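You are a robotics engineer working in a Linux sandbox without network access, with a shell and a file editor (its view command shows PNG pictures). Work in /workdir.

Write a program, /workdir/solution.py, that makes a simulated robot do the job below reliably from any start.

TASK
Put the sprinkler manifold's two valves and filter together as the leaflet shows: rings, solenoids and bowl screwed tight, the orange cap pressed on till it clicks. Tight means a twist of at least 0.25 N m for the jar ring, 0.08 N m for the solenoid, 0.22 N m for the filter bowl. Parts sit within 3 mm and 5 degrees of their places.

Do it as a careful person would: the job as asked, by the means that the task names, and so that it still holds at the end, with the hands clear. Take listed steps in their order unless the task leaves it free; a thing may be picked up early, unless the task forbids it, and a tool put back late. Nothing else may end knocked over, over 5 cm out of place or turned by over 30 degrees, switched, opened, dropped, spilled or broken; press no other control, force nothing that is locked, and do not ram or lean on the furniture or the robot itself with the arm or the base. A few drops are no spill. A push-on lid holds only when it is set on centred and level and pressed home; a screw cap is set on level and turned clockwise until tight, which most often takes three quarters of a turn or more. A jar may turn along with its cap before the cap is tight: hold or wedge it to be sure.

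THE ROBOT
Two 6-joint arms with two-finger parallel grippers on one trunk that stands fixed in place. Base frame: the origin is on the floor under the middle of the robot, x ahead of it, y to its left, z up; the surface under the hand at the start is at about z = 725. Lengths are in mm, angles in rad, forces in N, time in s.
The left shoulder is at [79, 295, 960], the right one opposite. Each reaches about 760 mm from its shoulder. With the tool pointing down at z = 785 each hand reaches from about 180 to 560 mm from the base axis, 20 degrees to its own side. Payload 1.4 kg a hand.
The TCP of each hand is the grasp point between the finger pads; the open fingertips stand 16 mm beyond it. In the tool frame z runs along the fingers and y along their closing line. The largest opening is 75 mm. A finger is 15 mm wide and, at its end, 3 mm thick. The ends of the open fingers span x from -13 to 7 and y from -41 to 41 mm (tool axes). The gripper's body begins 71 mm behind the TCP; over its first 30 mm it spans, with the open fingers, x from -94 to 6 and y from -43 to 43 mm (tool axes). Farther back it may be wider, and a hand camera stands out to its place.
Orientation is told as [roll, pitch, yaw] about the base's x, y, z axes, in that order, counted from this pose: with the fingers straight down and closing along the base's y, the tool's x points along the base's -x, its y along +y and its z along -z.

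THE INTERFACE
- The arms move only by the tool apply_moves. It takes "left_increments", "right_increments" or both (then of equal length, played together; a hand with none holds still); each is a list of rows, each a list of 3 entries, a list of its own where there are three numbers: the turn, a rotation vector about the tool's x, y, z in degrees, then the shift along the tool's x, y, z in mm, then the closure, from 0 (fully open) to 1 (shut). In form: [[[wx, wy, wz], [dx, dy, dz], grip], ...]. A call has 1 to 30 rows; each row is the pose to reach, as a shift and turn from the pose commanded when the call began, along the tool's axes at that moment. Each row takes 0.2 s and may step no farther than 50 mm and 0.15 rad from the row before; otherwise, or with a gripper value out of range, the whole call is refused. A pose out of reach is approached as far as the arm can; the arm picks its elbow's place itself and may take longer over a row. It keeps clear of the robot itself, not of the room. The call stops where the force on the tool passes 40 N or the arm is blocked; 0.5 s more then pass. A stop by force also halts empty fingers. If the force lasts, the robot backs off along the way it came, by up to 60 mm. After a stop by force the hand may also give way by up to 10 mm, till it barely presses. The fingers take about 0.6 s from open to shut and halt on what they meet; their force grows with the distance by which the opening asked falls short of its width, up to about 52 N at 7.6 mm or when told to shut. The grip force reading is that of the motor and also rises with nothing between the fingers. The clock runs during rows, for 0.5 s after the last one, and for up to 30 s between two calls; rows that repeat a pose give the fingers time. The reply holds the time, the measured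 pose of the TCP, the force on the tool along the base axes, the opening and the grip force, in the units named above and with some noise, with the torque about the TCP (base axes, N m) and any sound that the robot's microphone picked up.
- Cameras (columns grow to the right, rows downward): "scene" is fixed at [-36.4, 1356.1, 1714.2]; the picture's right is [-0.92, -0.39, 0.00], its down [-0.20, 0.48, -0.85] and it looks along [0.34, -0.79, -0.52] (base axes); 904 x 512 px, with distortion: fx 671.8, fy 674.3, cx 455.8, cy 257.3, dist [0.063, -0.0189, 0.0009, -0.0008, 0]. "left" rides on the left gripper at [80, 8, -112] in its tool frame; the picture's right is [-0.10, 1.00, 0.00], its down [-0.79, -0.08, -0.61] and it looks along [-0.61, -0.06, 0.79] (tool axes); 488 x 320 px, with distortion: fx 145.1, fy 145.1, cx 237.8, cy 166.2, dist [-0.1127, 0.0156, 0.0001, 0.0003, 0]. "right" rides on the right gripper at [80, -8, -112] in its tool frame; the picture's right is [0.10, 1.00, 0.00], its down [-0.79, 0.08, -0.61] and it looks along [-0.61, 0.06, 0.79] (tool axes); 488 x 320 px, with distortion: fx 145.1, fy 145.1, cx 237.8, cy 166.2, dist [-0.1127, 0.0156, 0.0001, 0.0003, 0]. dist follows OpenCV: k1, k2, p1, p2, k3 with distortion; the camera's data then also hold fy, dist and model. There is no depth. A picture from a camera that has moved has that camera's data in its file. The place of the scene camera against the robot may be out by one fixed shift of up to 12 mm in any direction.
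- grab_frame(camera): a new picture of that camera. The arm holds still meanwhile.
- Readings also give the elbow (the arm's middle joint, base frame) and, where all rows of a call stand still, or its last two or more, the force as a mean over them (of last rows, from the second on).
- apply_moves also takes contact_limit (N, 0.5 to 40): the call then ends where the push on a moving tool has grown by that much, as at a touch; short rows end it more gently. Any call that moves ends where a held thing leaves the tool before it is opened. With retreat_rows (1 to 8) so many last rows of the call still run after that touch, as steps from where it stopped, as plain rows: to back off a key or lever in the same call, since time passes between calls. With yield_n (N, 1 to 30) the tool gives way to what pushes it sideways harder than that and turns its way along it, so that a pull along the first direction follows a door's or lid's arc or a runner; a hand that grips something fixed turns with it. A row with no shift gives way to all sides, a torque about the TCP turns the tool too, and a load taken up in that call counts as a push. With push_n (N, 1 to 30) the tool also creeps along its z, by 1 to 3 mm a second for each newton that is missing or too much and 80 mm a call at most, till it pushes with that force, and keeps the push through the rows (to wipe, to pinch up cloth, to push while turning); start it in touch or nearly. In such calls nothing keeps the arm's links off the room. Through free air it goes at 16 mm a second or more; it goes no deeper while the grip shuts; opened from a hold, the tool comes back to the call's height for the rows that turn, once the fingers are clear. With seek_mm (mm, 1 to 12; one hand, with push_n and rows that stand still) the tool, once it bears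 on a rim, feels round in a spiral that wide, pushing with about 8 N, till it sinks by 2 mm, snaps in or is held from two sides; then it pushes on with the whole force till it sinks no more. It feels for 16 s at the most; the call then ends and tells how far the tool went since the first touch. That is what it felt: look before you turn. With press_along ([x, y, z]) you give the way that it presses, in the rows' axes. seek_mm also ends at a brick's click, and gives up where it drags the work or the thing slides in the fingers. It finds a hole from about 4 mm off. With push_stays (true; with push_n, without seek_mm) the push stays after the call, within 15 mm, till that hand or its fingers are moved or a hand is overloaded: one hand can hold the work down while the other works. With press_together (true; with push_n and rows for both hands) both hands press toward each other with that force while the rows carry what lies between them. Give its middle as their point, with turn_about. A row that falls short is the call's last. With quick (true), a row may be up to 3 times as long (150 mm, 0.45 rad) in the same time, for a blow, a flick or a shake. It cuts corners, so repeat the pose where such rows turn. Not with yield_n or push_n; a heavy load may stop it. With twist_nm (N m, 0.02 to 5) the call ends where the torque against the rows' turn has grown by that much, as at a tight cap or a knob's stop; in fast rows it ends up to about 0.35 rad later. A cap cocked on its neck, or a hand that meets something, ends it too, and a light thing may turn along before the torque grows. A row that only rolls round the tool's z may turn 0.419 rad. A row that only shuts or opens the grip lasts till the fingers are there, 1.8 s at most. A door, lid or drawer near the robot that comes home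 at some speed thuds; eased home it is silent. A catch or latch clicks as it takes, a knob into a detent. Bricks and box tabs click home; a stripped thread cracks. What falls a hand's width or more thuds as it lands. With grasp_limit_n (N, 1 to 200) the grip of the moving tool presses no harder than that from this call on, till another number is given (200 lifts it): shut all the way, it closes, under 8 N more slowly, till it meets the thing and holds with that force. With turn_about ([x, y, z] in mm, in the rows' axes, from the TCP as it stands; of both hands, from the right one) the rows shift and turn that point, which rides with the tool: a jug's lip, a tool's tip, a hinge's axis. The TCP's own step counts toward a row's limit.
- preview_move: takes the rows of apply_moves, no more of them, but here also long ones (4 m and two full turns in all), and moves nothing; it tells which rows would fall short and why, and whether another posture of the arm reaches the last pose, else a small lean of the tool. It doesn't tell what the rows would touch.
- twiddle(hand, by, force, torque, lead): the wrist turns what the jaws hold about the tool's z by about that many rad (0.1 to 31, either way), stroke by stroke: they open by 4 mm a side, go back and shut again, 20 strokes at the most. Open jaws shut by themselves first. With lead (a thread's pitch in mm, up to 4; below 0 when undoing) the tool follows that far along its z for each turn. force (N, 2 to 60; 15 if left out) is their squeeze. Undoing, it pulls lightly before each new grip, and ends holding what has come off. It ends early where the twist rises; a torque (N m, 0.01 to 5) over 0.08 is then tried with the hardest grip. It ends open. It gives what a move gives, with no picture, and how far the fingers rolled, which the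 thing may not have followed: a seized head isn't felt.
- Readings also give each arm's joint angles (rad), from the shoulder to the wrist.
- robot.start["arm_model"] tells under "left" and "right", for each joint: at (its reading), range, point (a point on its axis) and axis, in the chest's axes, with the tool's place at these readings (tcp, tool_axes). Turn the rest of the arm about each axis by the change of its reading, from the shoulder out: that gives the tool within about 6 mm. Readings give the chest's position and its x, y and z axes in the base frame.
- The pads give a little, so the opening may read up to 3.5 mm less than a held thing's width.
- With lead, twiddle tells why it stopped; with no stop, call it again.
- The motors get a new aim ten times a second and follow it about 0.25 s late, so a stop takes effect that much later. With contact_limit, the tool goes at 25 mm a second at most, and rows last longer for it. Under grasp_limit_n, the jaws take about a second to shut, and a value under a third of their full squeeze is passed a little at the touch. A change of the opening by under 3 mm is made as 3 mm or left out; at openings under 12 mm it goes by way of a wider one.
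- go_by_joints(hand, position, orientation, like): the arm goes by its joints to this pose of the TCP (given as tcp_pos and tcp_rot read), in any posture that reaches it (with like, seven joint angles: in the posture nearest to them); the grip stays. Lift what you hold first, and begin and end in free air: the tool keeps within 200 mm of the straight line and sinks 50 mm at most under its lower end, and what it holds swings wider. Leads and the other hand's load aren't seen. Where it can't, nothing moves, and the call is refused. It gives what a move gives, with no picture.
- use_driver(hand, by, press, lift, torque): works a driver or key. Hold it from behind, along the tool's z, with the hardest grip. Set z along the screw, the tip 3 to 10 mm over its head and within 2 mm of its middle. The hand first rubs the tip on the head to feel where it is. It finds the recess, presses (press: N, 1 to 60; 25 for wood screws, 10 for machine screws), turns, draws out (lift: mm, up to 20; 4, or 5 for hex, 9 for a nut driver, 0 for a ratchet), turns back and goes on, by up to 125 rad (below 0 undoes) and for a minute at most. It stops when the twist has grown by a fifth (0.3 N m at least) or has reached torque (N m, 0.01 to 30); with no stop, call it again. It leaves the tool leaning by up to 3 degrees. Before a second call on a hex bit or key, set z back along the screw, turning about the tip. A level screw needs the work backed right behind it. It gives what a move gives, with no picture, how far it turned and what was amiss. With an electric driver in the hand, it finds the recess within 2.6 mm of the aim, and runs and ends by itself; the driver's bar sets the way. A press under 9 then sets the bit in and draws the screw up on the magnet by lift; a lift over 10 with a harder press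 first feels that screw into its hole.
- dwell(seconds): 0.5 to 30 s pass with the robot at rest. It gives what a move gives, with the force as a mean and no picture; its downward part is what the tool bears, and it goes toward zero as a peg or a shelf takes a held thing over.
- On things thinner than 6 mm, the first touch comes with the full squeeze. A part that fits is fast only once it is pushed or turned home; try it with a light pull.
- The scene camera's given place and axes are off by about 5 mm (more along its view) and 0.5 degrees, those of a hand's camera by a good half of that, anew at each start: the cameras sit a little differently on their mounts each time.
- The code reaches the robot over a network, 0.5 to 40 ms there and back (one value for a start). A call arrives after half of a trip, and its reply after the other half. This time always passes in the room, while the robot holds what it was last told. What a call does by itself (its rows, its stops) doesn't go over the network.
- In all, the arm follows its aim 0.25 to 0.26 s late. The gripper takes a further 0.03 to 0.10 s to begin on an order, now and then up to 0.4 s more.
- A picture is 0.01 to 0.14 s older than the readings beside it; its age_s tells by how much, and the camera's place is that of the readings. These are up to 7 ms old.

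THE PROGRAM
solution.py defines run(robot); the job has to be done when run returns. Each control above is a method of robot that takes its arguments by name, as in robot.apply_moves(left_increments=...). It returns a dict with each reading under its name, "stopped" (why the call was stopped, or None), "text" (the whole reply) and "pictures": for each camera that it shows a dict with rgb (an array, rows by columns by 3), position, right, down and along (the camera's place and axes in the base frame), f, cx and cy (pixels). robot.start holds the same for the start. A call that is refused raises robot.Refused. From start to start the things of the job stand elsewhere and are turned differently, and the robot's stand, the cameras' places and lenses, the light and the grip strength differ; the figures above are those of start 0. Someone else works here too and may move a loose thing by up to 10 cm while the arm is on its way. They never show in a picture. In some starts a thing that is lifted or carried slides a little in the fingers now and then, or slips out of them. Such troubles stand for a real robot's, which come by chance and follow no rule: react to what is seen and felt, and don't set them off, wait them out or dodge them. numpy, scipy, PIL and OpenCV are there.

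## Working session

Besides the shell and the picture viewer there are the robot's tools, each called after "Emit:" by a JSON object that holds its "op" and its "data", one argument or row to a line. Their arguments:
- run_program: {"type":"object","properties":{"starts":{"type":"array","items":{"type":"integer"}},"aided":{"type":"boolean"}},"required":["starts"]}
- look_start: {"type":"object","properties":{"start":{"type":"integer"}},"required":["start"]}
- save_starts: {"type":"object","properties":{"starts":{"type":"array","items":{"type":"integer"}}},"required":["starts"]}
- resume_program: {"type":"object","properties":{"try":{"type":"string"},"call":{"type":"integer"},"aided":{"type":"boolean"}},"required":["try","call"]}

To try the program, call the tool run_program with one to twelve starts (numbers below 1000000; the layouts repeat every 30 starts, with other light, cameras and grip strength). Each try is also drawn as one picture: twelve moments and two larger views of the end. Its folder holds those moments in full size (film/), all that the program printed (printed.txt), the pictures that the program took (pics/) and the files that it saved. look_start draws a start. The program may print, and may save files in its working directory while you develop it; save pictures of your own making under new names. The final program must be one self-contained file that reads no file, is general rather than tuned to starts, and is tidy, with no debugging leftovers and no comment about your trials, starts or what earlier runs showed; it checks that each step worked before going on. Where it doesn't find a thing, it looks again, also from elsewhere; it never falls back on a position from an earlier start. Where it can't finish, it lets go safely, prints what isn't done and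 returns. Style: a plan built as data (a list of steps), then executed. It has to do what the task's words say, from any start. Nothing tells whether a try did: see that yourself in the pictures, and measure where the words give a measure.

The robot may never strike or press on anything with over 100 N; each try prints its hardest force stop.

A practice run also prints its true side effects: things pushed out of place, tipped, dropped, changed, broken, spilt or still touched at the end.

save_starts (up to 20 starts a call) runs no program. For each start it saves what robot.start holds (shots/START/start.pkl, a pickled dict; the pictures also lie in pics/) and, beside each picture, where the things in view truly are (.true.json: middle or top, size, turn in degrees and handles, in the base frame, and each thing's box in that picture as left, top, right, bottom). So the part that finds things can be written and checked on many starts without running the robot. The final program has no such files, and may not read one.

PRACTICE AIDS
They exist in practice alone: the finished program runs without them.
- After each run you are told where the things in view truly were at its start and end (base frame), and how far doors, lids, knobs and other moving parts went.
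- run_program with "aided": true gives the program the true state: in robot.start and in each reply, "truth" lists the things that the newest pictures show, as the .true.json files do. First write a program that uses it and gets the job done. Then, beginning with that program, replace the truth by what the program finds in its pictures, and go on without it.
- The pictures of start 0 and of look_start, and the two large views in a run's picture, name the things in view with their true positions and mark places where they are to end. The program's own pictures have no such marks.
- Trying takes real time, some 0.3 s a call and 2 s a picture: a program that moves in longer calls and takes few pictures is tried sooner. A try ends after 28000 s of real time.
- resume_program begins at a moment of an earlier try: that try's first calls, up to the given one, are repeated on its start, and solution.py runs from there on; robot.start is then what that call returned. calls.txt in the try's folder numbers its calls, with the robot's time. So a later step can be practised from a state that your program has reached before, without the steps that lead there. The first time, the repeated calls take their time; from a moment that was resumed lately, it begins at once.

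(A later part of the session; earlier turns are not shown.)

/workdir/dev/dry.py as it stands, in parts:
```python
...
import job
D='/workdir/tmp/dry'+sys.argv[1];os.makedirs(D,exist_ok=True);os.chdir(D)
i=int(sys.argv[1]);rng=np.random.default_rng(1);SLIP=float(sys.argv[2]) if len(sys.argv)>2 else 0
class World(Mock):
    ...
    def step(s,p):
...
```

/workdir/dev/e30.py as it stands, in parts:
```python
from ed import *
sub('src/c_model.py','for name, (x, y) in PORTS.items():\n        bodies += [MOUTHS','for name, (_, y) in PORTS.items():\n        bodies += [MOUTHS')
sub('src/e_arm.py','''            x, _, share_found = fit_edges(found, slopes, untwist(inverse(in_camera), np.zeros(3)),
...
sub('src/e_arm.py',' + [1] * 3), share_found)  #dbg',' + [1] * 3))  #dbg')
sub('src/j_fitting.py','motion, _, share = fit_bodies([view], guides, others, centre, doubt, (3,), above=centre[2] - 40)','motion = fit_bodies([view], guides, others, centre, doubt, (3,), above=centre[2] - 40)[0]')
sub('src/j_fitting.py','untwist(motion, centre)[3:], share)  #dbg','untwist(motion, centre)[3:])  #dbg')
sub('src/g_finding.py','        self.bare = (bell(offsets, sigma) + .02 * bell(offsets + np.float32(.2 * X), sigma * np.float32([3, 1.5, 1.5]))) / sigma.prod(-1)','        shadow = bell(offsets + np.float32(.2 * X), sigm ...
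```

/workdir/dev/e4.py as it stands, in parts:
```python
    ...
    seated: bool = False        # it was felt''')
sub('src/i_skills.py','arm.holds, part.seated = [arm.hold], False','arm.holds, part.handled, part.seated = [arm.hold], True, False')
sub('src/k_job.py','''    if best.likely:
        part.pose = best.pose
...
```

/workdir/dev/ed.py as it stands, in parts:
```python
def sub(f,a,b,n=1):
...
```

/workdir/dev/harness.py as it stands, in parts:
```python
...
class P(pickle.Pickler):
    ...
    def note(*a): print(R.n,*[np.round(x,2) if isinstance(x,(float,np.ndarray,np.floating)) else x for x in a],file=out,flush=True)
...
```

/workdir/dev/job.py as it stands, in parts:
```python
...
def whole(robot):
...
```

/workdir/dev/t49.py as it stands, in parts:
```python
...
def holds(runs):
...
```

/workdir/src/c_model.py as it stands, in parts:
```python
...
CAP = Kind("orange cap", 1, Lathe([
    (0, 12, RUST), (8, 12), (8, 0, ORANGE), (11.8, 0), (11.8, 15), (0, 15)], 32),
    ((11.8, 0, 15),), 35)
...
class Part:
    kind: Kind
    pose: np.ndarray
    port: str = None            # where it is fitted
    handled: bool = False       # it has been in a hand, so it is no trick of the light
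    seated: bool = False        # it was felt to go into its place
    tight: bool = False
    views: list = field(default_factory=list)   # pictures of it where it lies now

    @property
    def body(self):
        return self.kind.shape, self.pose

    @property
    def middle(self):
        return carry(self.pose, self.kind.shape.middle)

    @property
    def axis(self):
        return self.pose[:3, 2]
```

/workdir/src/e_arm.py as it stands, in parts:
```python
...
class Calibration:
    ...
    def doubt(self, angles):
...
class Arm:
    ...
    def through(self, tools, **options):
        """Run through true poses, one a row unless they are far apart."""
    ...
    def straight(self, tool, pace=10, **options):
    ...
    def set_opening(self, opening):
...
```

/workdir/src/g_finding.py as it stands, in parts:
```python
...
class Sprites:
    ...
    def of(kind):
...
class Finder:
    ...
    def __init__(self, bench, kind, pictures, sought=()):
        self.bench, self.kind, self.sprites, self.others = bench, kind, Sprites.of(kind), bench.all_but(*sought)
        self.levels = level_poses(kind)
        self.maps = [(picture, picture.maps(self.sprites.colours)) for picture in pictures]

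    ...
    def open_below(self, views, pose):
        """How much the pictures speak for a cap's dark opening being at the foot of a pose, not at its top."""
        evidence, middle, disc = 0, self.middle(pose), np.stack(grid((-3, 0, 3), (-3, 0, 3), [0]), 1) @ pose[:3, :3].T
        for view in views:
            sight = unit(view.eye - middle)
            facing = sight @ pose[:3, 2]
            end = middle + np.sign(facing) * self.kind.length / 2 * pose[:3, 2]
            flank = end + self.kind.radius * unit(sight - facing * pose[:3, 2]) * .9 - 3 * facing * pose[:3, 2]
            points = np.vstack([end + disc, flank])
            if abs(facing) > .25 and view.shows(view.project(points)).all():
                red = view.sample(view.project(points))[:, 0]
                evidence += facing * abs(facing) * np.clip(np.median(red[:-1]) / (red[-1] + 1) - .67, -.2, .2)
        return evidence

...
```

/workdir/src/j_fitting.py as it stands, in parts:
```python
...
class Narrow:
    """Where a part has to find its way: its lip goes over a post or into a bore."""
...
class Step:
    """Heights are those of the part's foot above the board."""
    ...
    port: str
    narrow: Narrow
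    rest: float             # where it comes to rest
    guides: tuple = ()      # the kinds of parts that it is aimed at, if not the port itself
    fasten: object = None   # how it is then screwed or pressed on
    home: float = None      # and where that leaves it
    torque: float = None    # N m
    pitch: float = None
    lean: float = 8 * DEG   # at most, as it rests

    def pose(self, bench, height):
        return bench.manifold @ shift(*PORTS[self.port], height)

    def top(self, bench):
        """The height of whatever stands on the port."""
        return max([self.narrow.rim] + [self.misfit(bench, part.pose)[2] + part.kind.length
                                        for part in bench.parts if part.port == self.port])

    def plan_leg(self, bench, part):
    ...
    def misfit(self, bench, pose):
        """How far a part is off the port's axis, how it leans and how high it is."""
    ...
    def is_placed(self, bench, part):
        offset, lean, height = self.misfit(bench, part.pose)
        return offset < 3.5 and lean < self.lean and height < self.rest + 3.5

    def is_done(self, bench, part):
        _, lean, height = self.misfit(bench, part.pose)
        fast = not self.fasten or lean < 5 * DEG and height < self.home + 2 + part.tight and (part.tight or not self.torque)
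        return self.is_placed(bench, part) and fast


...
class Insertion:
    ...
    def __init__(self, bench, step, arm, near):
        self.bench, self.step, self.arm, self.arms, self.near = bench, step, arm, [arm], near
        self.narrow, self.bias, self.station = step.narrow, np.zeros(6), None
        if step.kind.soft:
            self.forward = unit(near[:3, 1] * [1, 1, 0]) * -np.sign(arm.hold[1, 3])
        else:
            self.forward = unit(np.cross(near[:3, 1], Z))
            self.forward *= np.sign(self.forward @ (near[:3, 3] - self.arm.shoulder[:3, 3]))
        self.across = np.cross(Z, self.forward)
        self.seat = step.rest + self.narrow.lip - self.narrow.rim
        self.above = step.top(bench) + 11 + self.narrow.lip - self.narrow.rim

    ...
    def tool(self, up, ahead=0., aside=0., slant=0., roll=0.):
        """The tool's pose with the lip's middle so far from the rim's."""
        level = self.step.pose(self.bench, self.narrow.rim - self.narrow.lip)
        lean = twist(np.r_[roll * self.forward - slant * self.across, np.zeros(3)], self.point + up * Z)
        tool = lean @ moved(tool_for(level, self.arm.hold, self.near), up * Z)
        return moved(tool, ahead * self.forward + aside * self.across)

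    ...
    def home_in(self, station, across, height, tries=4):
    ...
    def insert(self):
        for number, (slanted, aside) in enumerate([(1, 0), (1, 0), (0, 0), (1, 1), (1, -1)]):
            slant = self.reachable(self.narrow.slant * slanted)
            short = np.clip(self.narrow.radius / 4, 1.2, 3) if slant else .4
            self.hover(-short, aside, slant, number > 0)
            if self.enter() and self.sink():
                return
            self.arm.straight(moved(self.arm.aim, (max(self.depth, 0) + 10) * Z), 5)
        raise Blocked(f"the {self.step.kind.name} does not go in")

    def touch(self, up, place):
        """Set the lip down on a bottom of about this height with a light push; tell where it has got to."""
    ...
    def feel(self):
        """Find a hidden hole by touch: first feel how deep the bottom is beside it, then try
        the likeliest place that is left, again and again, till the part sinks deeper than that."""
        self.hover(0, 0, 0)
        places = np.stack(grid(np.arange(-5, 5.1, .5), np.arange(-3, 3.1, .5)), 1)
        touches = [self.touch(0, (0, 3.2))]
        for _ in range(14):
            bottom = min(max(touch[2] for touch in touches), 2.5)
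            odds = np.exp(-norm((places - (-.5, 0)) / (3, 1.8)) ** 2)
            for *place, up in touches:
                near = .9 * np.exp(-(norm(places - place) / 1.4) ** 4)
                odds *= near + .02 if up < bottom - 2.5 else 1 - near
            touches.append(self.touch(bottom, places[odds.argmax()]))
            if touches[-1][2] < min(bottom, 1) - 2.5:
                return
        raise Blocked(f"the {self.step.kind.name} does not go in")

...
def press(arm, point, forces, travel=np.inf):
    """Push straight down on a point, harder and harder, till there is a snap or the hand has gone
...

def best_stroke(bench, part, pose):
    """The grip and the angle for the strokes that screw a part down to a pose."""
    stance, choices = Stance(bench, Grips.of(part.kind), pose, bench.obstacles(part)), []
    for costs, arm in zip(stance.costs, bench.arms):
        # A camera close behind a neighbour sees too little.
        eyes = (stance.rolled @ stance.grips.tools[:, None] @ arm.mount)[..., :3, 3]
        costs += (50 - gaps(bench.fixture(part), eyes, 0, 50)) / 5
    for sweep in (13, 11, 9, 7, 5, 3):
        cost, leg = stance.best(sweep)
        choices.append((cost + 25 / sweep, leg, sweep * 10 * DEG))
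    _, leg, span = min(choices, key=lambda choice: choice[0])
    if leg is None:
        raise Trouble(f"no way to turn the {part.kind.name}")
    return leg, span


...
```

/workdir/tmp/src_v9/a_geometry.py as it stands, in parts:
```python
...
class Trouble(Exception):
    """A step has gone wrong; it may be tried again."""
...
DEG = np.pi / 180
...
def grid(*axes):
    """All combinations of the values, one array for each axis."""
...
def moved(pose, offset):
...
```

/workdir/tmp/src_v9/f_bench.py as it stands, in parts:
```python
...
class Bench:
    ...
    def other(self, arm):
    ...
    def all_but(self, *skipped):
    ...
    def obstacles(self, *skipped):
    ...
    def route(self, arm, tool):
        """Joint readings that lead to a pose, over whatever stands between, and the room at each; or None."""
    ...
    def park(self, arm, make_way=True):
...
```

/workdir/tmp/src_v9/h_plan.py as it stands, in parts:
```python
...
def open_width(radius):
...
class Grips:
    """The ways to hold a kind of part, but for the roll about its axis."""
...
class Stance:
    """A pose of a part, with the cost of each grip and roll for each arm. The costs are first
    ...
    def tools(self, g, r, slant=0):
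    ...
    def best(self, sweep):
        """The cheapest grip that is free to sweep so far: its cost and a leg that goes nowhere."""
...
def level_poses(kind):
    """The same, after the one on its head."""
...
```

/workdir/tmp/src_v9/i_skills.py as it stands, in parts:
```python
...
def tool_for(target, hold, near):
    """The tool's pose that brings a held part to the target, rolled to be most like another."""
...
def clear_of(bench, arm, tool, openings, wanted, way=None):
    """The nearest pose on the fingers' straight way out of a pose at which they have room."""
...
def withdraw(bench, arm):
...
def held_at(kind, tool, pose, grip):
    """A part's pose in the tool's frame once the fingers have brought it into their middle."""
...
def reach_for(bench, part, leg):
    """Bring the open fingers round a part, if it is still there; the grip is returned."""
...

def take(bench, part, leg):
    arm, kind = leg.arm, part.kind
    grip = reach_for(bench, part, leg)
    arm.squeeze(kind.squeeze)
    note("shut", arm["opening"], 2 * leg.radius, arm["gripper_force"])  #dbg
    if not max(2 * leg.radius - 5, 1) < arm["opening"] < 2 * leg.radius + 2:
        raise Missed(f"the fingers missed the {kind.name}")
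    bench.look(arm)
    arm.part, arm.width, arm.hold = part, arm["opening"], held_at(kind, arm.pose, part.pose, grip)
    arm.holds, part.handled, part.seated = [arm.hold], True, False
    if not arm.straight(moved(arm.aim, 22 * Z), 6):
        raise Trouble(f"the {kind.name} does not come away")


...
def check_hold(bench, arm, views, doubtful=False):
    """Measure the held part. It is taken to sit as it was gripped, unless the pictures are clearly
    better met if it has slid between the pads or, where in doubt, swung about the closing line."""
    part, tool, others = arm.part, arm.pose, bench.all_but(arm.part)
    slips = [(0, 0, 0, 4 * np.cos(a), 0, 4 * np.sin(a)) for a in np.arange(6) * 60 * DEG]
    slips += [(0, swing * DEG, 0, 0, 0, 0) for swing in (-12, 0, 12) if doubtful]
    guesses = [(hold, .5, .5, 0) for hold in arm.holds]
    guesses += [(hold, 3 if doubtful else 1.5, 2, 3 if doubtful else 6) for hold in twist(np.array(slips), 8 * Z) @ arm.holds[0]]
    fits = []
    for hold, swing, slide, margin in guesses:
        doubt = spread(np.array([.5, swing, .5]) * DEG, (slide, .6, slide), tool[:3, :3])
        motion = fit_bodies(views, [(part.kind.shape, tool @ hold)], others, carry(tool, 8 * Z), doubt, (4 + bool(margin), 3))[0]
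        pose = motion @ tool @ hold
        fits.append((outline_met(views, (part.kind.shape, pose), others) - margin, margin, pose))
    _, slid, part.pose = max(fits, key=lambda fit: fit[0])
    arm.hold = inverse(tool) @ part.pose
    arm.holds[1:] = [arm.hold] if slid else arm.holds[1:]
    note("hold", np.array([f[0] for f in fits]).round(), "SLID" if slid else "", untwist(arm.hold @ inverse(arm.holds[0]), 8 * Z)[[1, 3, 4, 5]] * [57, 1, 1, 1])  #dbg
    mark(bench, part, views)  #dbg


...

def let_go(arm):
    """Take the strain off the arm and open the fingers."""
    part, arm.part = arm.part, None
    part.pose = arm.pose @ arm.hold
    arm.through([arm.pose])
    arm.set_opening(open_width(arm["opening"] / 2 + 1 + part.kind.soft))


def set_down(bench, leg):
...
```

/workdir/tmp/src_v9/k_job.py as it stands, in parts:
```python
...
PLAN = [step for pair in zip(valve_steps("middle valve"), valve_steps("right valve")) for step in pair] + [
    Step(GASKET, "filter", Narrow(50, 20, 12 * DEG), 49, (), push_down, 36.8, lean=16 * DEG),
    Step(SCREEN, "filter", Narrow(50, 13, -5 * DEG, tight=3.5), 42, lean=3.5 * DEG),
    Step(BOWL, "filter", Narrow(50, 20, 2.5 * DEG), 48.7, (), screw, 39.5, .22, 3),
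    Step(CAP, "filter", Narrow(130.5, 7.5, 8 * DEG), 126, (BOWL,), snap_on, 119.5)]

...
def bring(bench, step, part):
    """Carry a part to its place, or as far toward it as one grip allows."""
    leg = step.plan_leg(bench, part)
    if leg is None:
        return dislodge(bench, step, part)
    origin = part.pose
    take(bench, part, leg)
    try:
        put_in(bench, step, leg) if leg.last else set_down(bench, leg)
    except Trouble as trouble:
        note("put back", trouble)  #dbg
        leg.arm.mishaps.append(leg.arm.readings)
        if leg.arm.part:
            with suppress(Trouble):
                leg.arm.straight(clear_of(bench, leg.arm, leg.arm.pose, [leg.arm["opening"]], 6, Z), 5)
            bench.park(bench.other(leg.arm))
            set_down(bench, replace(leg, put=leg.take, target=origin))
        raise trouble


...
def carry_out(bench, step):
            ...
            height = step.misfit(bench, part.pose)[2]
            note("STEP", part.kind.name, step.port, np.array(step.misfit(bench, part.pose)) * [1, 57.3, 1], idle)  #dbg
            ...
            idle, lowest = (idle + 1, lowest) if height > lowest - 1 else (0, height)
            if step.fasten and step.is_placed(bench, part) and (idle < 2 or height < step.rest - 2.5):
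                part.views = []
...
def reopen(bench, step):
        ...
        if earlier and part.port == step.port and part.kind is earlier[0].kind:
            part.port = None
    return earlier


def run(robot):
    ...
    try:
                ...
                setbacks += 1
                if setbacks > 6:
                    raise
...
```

```bash
cd /workdir/dev; cat > /tmp/p.py <<'E'
from ed import *
import os; os.chdir('/workdir')
# screen
sub('src/c_model.py',"""    tight: bool = False
""","""    tight: bool = False
    corrections: int = 0        # how often it has been set straight in its place
""")
sub('src/j_fitting.py',"""    lean: float = 8 * DEG   # at most, as it rests
""","""    lean: float = 8 * DEG   # at most, as it rests
    play: float = 3.5       # and how far it may then be from its place
""")
sub('src/j_fitting.py',"""        return offset < 3.5 and lean < self.lean and height < self.rest + 3.5

    def is_done(self, bench, part):
        _, lean, height = self.misfit(bench, part.pose)
        fast = not self.fasten or lean < 5 * DEG and height < self.home + 2 + part.tight and (part.tight or not self.torque)
        return self.is_placed(bench, part) and fast
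""","""        return offset < self.play and lean < self.lean and height < self.rest + self.play

    def is_caught(self, height):
        \"\"\"Whether a part so far down is in its thread or its tight fit, where a pull would lift the manifold.\"\"\"
        return height < self.rest + (self.narrow.tight or -2.5)

    def is_done(self, bench, part):
        \"\"\"A part that has been felt to be home is given the benefit of the pictures' doubt.\"\"\"
        _, lean, height = self.misfit(bench, part.pose)
        upright = lean < (3.5 + 1.5 * part.corrections if self.narrow.tight else 5) * DEG
        down = self.fasten and height < self.home + 2 + part.tight + min(part.corrections, 1.5)
        return self.is_placed(bench, part) and (not self.fasten or upright and down and (part.tight or not self.torque))
""")
sub('src/j_fitting.py',"""def best_stroke(bench""","""def straighten(bench, step, part):
    \"\"\"Hold a part that leans in a tight bore near its top, push it home and set it upright.\"\"\"
    stance = Stance(bench, Grips.of(part.kind), part.pose, bench.obstacles(part))
    stance.costs += (part.kind.length - stance.grips.tools[:, 2, 3:]) / 15
    _, leg = stance.best(0)
    part.corrections += 1
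    if leg is None:
        raise Trouble(f"no way to set the {part.kind.name} straight")
    arm, hold = leg.arm, grasp(bench, part, leg)
    press(arm, step.pose(bench, step.narrow.rim)[:3, 3], (3, 6, 9, 12), 5)
    tool = tool_for(step.pose(bench, step.misfit(bench, arm.pose @ hold)[2] - 1), hold, arm.pose)
    home_in(arm, tool, tool[:3, 3], np.zeros(3), .6, 9)
    part.pose = arm.pose @ hold
    note("straightened", np.array(step.misfit(bench, part.pose)) * [1, 57.3, 1])  #dbg
    loosen_grip(arm)
    withdraw(bench, arm)


def best_stroke(bench""")
sub('src/i_skills.py',"""def take(bench, part, leg):
    arm, kind = leg.arm, part.kind
    grip = reach_for(bench, part, leg)
""","""def grasp(bench, part, leg):
    \"\"\"Shut the fingers on a part; its pose in the tool's frame is returned.\"\"\"
    arm, kind = leg.arm, part.kind
    grip = reach_for(bench, part, leg)
""")
sub('src/i_skills.py',"""    arm.part, arm.width, arm.hold = part, arm["opening"], held_at(kind, arm.pose, part.pose, grip)
    arm.holds, part.handled, part.seated = [arm.hold], True, False
    if not arm.straight(moved(arm.aim, 22 * Z), 6):
        raise Trouble(f"the {kind.name} does not come away")
""","""    return held_at(kind, arm.pose, part.pose, grip)


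def take(bench, part, leg):
    arm, hold = leg.arm, grasp(bench, part, leg)
    arm.part, arm.width, arm.hold, arm.holds = part, arm["opening"], hold, [hold]
    part.handled, part.seated, part.corrections = True, False, 0
    if not arm.straight(moved(arm.aim, 22 * Z), 6):
        raise Trouble(f"the {part.kind.name} does not come away")
""")
sub('src/i_skills.py',"""def let_go(arm):
    \"\"\"Take the strain off the arm and open the fingers.\"\"\"
    part, arm.part = arm.part, None
    part.pose = arm.pose @ arm.hold
    arm.through([arm.pose])
    arm.set_opening(open_width(arm["opening"] / 2 + 1 + part.kind.soft))
""","""def loosen_grip(arm, room=1):
    \"\"\"Take the strain off the arm and open the fingers.\"\"\"
    arm.through([arm.pose])
    arm.set_opening(open_width(arm["opening"] / 2 + room))


def let_go(arm):
    part, arm.part = arm.part, None
    part.pose = arm.pose @ arm.hold
    loosen_grip(arm, 1 + part.kind.soft)
""")
open('src/i_skills.py','a').write('''

def put_back(bench, leg, origin):
    """Return the held part to where it was taken from, as it is held now or else as it was gripped."""
    arm = leg.arm
    with suppress(Trouble):
        arm.straight(clear_of(bench, arm, arm.pose, [arm["opening"]], 6, Z), 5)
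    bench.park(bench.other(arm))
    if bench.route(arm, moved(tool_for(origin, arm.hold, leg.take), 20 * Z)) is None:
        arm.hold, arm.holds = arm.holds[0], arm.holds[:1]
    set_down(bench, replace(leg, put=leg.take, target=origin))
''')
sub('src/k_job.py',"""            with suppress(Trouble):
                leg.arm.straight(clear_of(bench, leg.arm, leg.arm.pose, [leg.arm["opening"]], 6, Z), 5)
            bench.park(bench.other(leg.arm))
            set_down(bench, replace(leg, put=leg.take, target=origin))
""","""            put_back(bench, leg, origin)
""")
sub('src/k_job.py',"42, lean=3.5 * DEG)","42, (), straighten, 42, lean=10 * DEG, play=5.5)")
sub('src/k_job.py',"Narrow(130.5, 7.5, 8 * DEG), 126,","Narrow(130.5, 7.5, 8 * DEG), 127,")
sub('src/k_job.py',"(idle < 2 or height < step.rest - 2.5)","(idle < 2 or step.is_caught(height))")
sub('src/k_job.py',"            part.port = None\n","            part.port, part.corrections = None, 0\n")
sub('src/k_job.py',"setbacks > 6","setbacks > 12")
# plunger
sub('src/j_fitting.py',"bottom = min(max(touch[2] for touch in touches), 2.5)","bottom = np.clip(max(touch[2] for touch in touches), -3, 2.5)")
# cap
sub('src/i_skills.py',"""    part, tool, others = arm.part, arm.pose, bench.all_but(arm.part)
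""","""    part, tool, others = arm.part, arm.pose, bench.all_but(arm.part)
    doubtful = doubtful and part.kind is not CAP    # it is too stubby for a swing to show
""")
sub('src/g_finding.py',"""        self.levels = level_poses(kind)
""","""        self.levels, self.last_axis = level_poses(kind), sum((part.axis for part in sought), np.zeros(3))
""")
sub('src/g_finding.py',"""        \"\"\"How much the pictures speak for a cap's dark opening being at the foot of a pose, not at its top.\"\"\"
        evidence, middle, disc = 0, self.middle(pose), np.stack(grid((-3, 0, 3), (-3, 0, 3), [0]), 1) @ pose[:3, :3].T
""","""        \"\"\"How much speaks for a cap's dark opening being at the foot of a pose, not at its top: the
        pictures that face an end and, a little, the way it was last seen to lie.\"\"\"
        middle, disc = self.middle(pose), np.stack(grid((-3, 0, 3), (-3, 0, 3), [0]), 1) @ pose[:3, :3].T
        evidence = .006 * self.last_axis @ pose[:3, 2]
""")
sub('src/g_finding.py',"facing * abs(facing) * np.clip(np.median(red[:-1]) / (red[-1] + 1) - .67, -.2, .2)","facing * abs(facing) ** 3 * np.clip(np.median(red[:-1]) / (red[-1] + 1) - .65, -.2, .2)")
sub('src/j_fitting.py',"""        self.narrow, self.bias, self.station = step.narrow, np.zeros(6), None
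""","""        self.narrow, self.bias, self.station = step.narrow, np.zeros(6), None
        self.nudge = 0.     # forward; it is tried where the part does not go in as the pictures have it
""")
sub('src/j_fitting.py',"return moved(tool, ahead * self.forward + aside * self.across)","return moved(tool, (ahead + self.nudge) * self.forward + aside * self.across)")
sub('src/j_fitting.py',"""        for number, (slanted, aside) in enumerate([(1, 0), (1, 0), (0, 0), (1, 1), (1, -1)]):
""","""        tries = [(1, 0, 0), (1, 0, 0), (0, 0, 0), (1, 2.5, 0), (1, -2.5, 0), (1, 0, 1), (1, 0, -1)]
        for number, (slanted, self.nudge, aside) in enumerate(tries):
""")
E
python /tmp/p.py 2>&1 || PYTHONPATH=. python /tmp/p.py; cat ed.py; cat build.py | head -30; cat dry.py | head -20; tail -c 600 ../src/i_skills.py
```

```text
Traceback (most recent call last):
  File "/tmp/p.py", line 1, in <module>
    from ed import *
ModuleNotFoundError: No module named 'ed'
def sub(f,a,b,n=1):
    f='/workdir/'+f if not f.startswith('/') else f
    s=open(f).read();assert s.count(a)>=1,(f,a);open(f,'w').write(s.replace(a,b) if n==0 else s.replace(a,b,n))
def cut(f,a,b,new=''):
    p=f'/workdir/src/{f}.py';s=open(p).read();i=s.index(a);j=s.index(b,i) if b else len(s);open(p,'w').write(s[:i]+new+s[j:])
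"""python build.py  -> writes solution.py (final, debug lines stripped) ; load() -> module with debug lines"""
import glob,sys,types,re
def source(debug):
    parts=[open(f).read() for f in sorted(glob.glob('/workdir/src/[a-z]_*.py'))]
    s='\n\n'.join(parts)
    return s if debug else ''.join(l for l in s.splitlines(True) if not l.rstrip().endswith('#dbg'))
def load():
    m=types.ModuleType('sol');sys.modules['sol']=m
    m.note=lambda *a:None;m.seen_by=lambda *a:None;m.mark=lambda *a:None;m.state=lambda *a:None;m.sounds=lambda *a:None;m.found=lambda *a:None;m.troubled=lambda *a:None
    for f in sorted(glob.glob('/workdir/src/[a-z]_*.py')): exec(compile(open(f).read(),f,'exec'),m.__dict__)
    return m
if __name__=='__main__': open('/workdir/solution.py','w').write(source(False))
"""the whole job on a kinematic mock with simple parts"""
from mock import *
import job
D='/workdir/tmp/dry'+sys.argv[1];os.makedirs(D,exist_ok=True);os.chdir(D)
i=int(sys.argv[1]);rng=np.random.default_rng(1);SLIP=float(sys.argv[2]) if len(sys.argv)>2 else 0
class World(Mock):
    def __init__(s,i):
        super().__init__(i);s.parts=[S.Part(KIND[t['name']],true_pose(t)[0]) for t in truth_of(i) if t['name'] in KIND];s.held={};s.extra=lambda:[p.body for p in s.parts];s.st.update(stopped=None,text='');s.port={}
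    def step(s,p):
        for st in S.PLAN:
            if st.kind is p.kind and S.norm((p.middle-S.carry(s.B,(*S.PORTS[st.port],0)))[:2])<8: return st
    def settle(s,p):
        st=s.step(p);z=p.middle[2]-p.kind.shape.middle[2]-737
        if st: p.pose=s.B@S.shift(*S.PORTS[st.port],np.clip(z,st.home or st.rest,st.rest))
        elif p.kind.soft and S.norm((p.middle-S.carry(s.B,S.GASKET_STAND))[:2])<30: p.pose=s.B@S.shift(-60,-200,0)
        else:
            L=S.carry(S.inverse(s.B),p.middle);f=737 if (abs(L[:2])<S.BOARD_HALF).all() else 725
            p.pose=S.lowered(p.kind,S.frame(S.EYE,p.pose[:3,3]) if p.axis[2]>.9 else p.pose,f)
    def apply_moves(s,**k):
        h='left' if 'left_increments' in k else 'right';before=s.cmd[h];super().apply_moves(**k);s.st.update(stopped=None,text='');T=s.cmd[h];w=s.st[h+'_opening']
frame(leg.target[:3, :3], np.r_[part.pose[:2, 3], leg.target[2, 3]])
    withdraw(bench, arm)


def put_back(bench, leg, origin):
    """Return the held part to where it was taken from, as it is held now or else as it was gripped."""
    arm = leg.arm
    with suppress(Trouble):
        arm.straight(clear_of(bench, arm, arm.pose, [arm["opening"]], 6, Z), 5)
    bench.park(bench.other(arm))
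    if bench.route(arm, moved(tool_for(origin, arm.hold, leg.take), 20 * Z)) is None:
        arm.hold, arm.holds = arm.holds[0], arm.holds[:1]
    set_down(bench, replace(leg, put=leg.take, target=origin))
```

```bash
cd /workdir/dev; python build.py; python lint.py; cp ../solution.py ../tmp/clean_v10a.py; (timeout 560 python dry.py 3 2>&1 | tail -8); cat > ../solution.py <<'E'
import sys; sys.path.insert(0,'/workdir/dev'); import job
S=job.S
S.PLAN[:]=S.PLAN[13:]
_done=S.Step.is_done
S.Step.is_done=lambda s,b,p: _done(s,b,p) and (p.kind is not S.SCREEN or p.corrections>0)
def run(robot): job.whole(robot)
E
```

```text
UNDEFINED self in top
UNDEFINED bench in top
UNDEFINED part in top
unused global run
unused local snap_on 2271 {'step'}
unused local outline 227 {'eye'}
unused attrs []
long lines 0 131
```

```bash
cd /workdir/dev; ls -la ../tmp/dry3 | head; grep -E "BEGIN|TROUBLE|CRASH|Error" ../tmp/dry3/trace.txt | cut -c1-160 | tail -24
```

```text
total 80
drwxr-xr-x  3 agent agent  4096 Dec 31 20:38 .
drwxr-xr-x 15 agent agent  4096 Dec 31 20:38 ..
drwxr-xr-x  2 agent agent  4096 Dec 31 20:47 cases
-rw-r--r--  1 agent agent 65275 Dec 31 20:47 trace.txt
32 BEGIN 0 diaphragm middle valve t 0
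61 BEGIN 1 diaphragm right valve t 0
91 BEGIN 2 spring middle valve t 0
138 BEGIN 3 spring right valve t 0
167 BEGIN 4 bonnet middle valve t 0
195 BEGIN 5 bonnet right valve t 0
224 BEGIN 6 jar ring middle valve t 0
299 BEGIN 7 jar ring right valve t 0
391 BEGIN 8 plunger middle valve t 0
536 TROUBLE plunger Missed('no way to take the plunger') dislodge<bring
541 TROUBLE plunger Missed('no way to take the plunger') dislodge<bring
550 TROUBLE plunger Missed('the fingers missed the plunger') grasp<take<bring
590 TROUBLE plunger Missed('the fingers missed the plunger') grasp<take<bring
595 TROUBLE plunger Missed('no way to take the plunger') dislodge<bring
716 TROUBLE plunger Missed('no way to take the plunger') dislodge<bring
755 TROUBLE plunger Missed('no way to take the plunger') dislodge<bring
788 TROUBLE plunger Missed('no way to take the plunger') dislodge<bring
832 TROUBLE plunger Missed('the fingers missed the plunger') grasp<take<bring
867 TROUBLE plunger Missed('no way to take the plunger') dislodge<bring
871 TROUBLE plunger Missed('no way to take the plunger') dislodge<bring
880 TROUBLE plunger Missed('the fingers missed the plunger') grasp<take<bring
```

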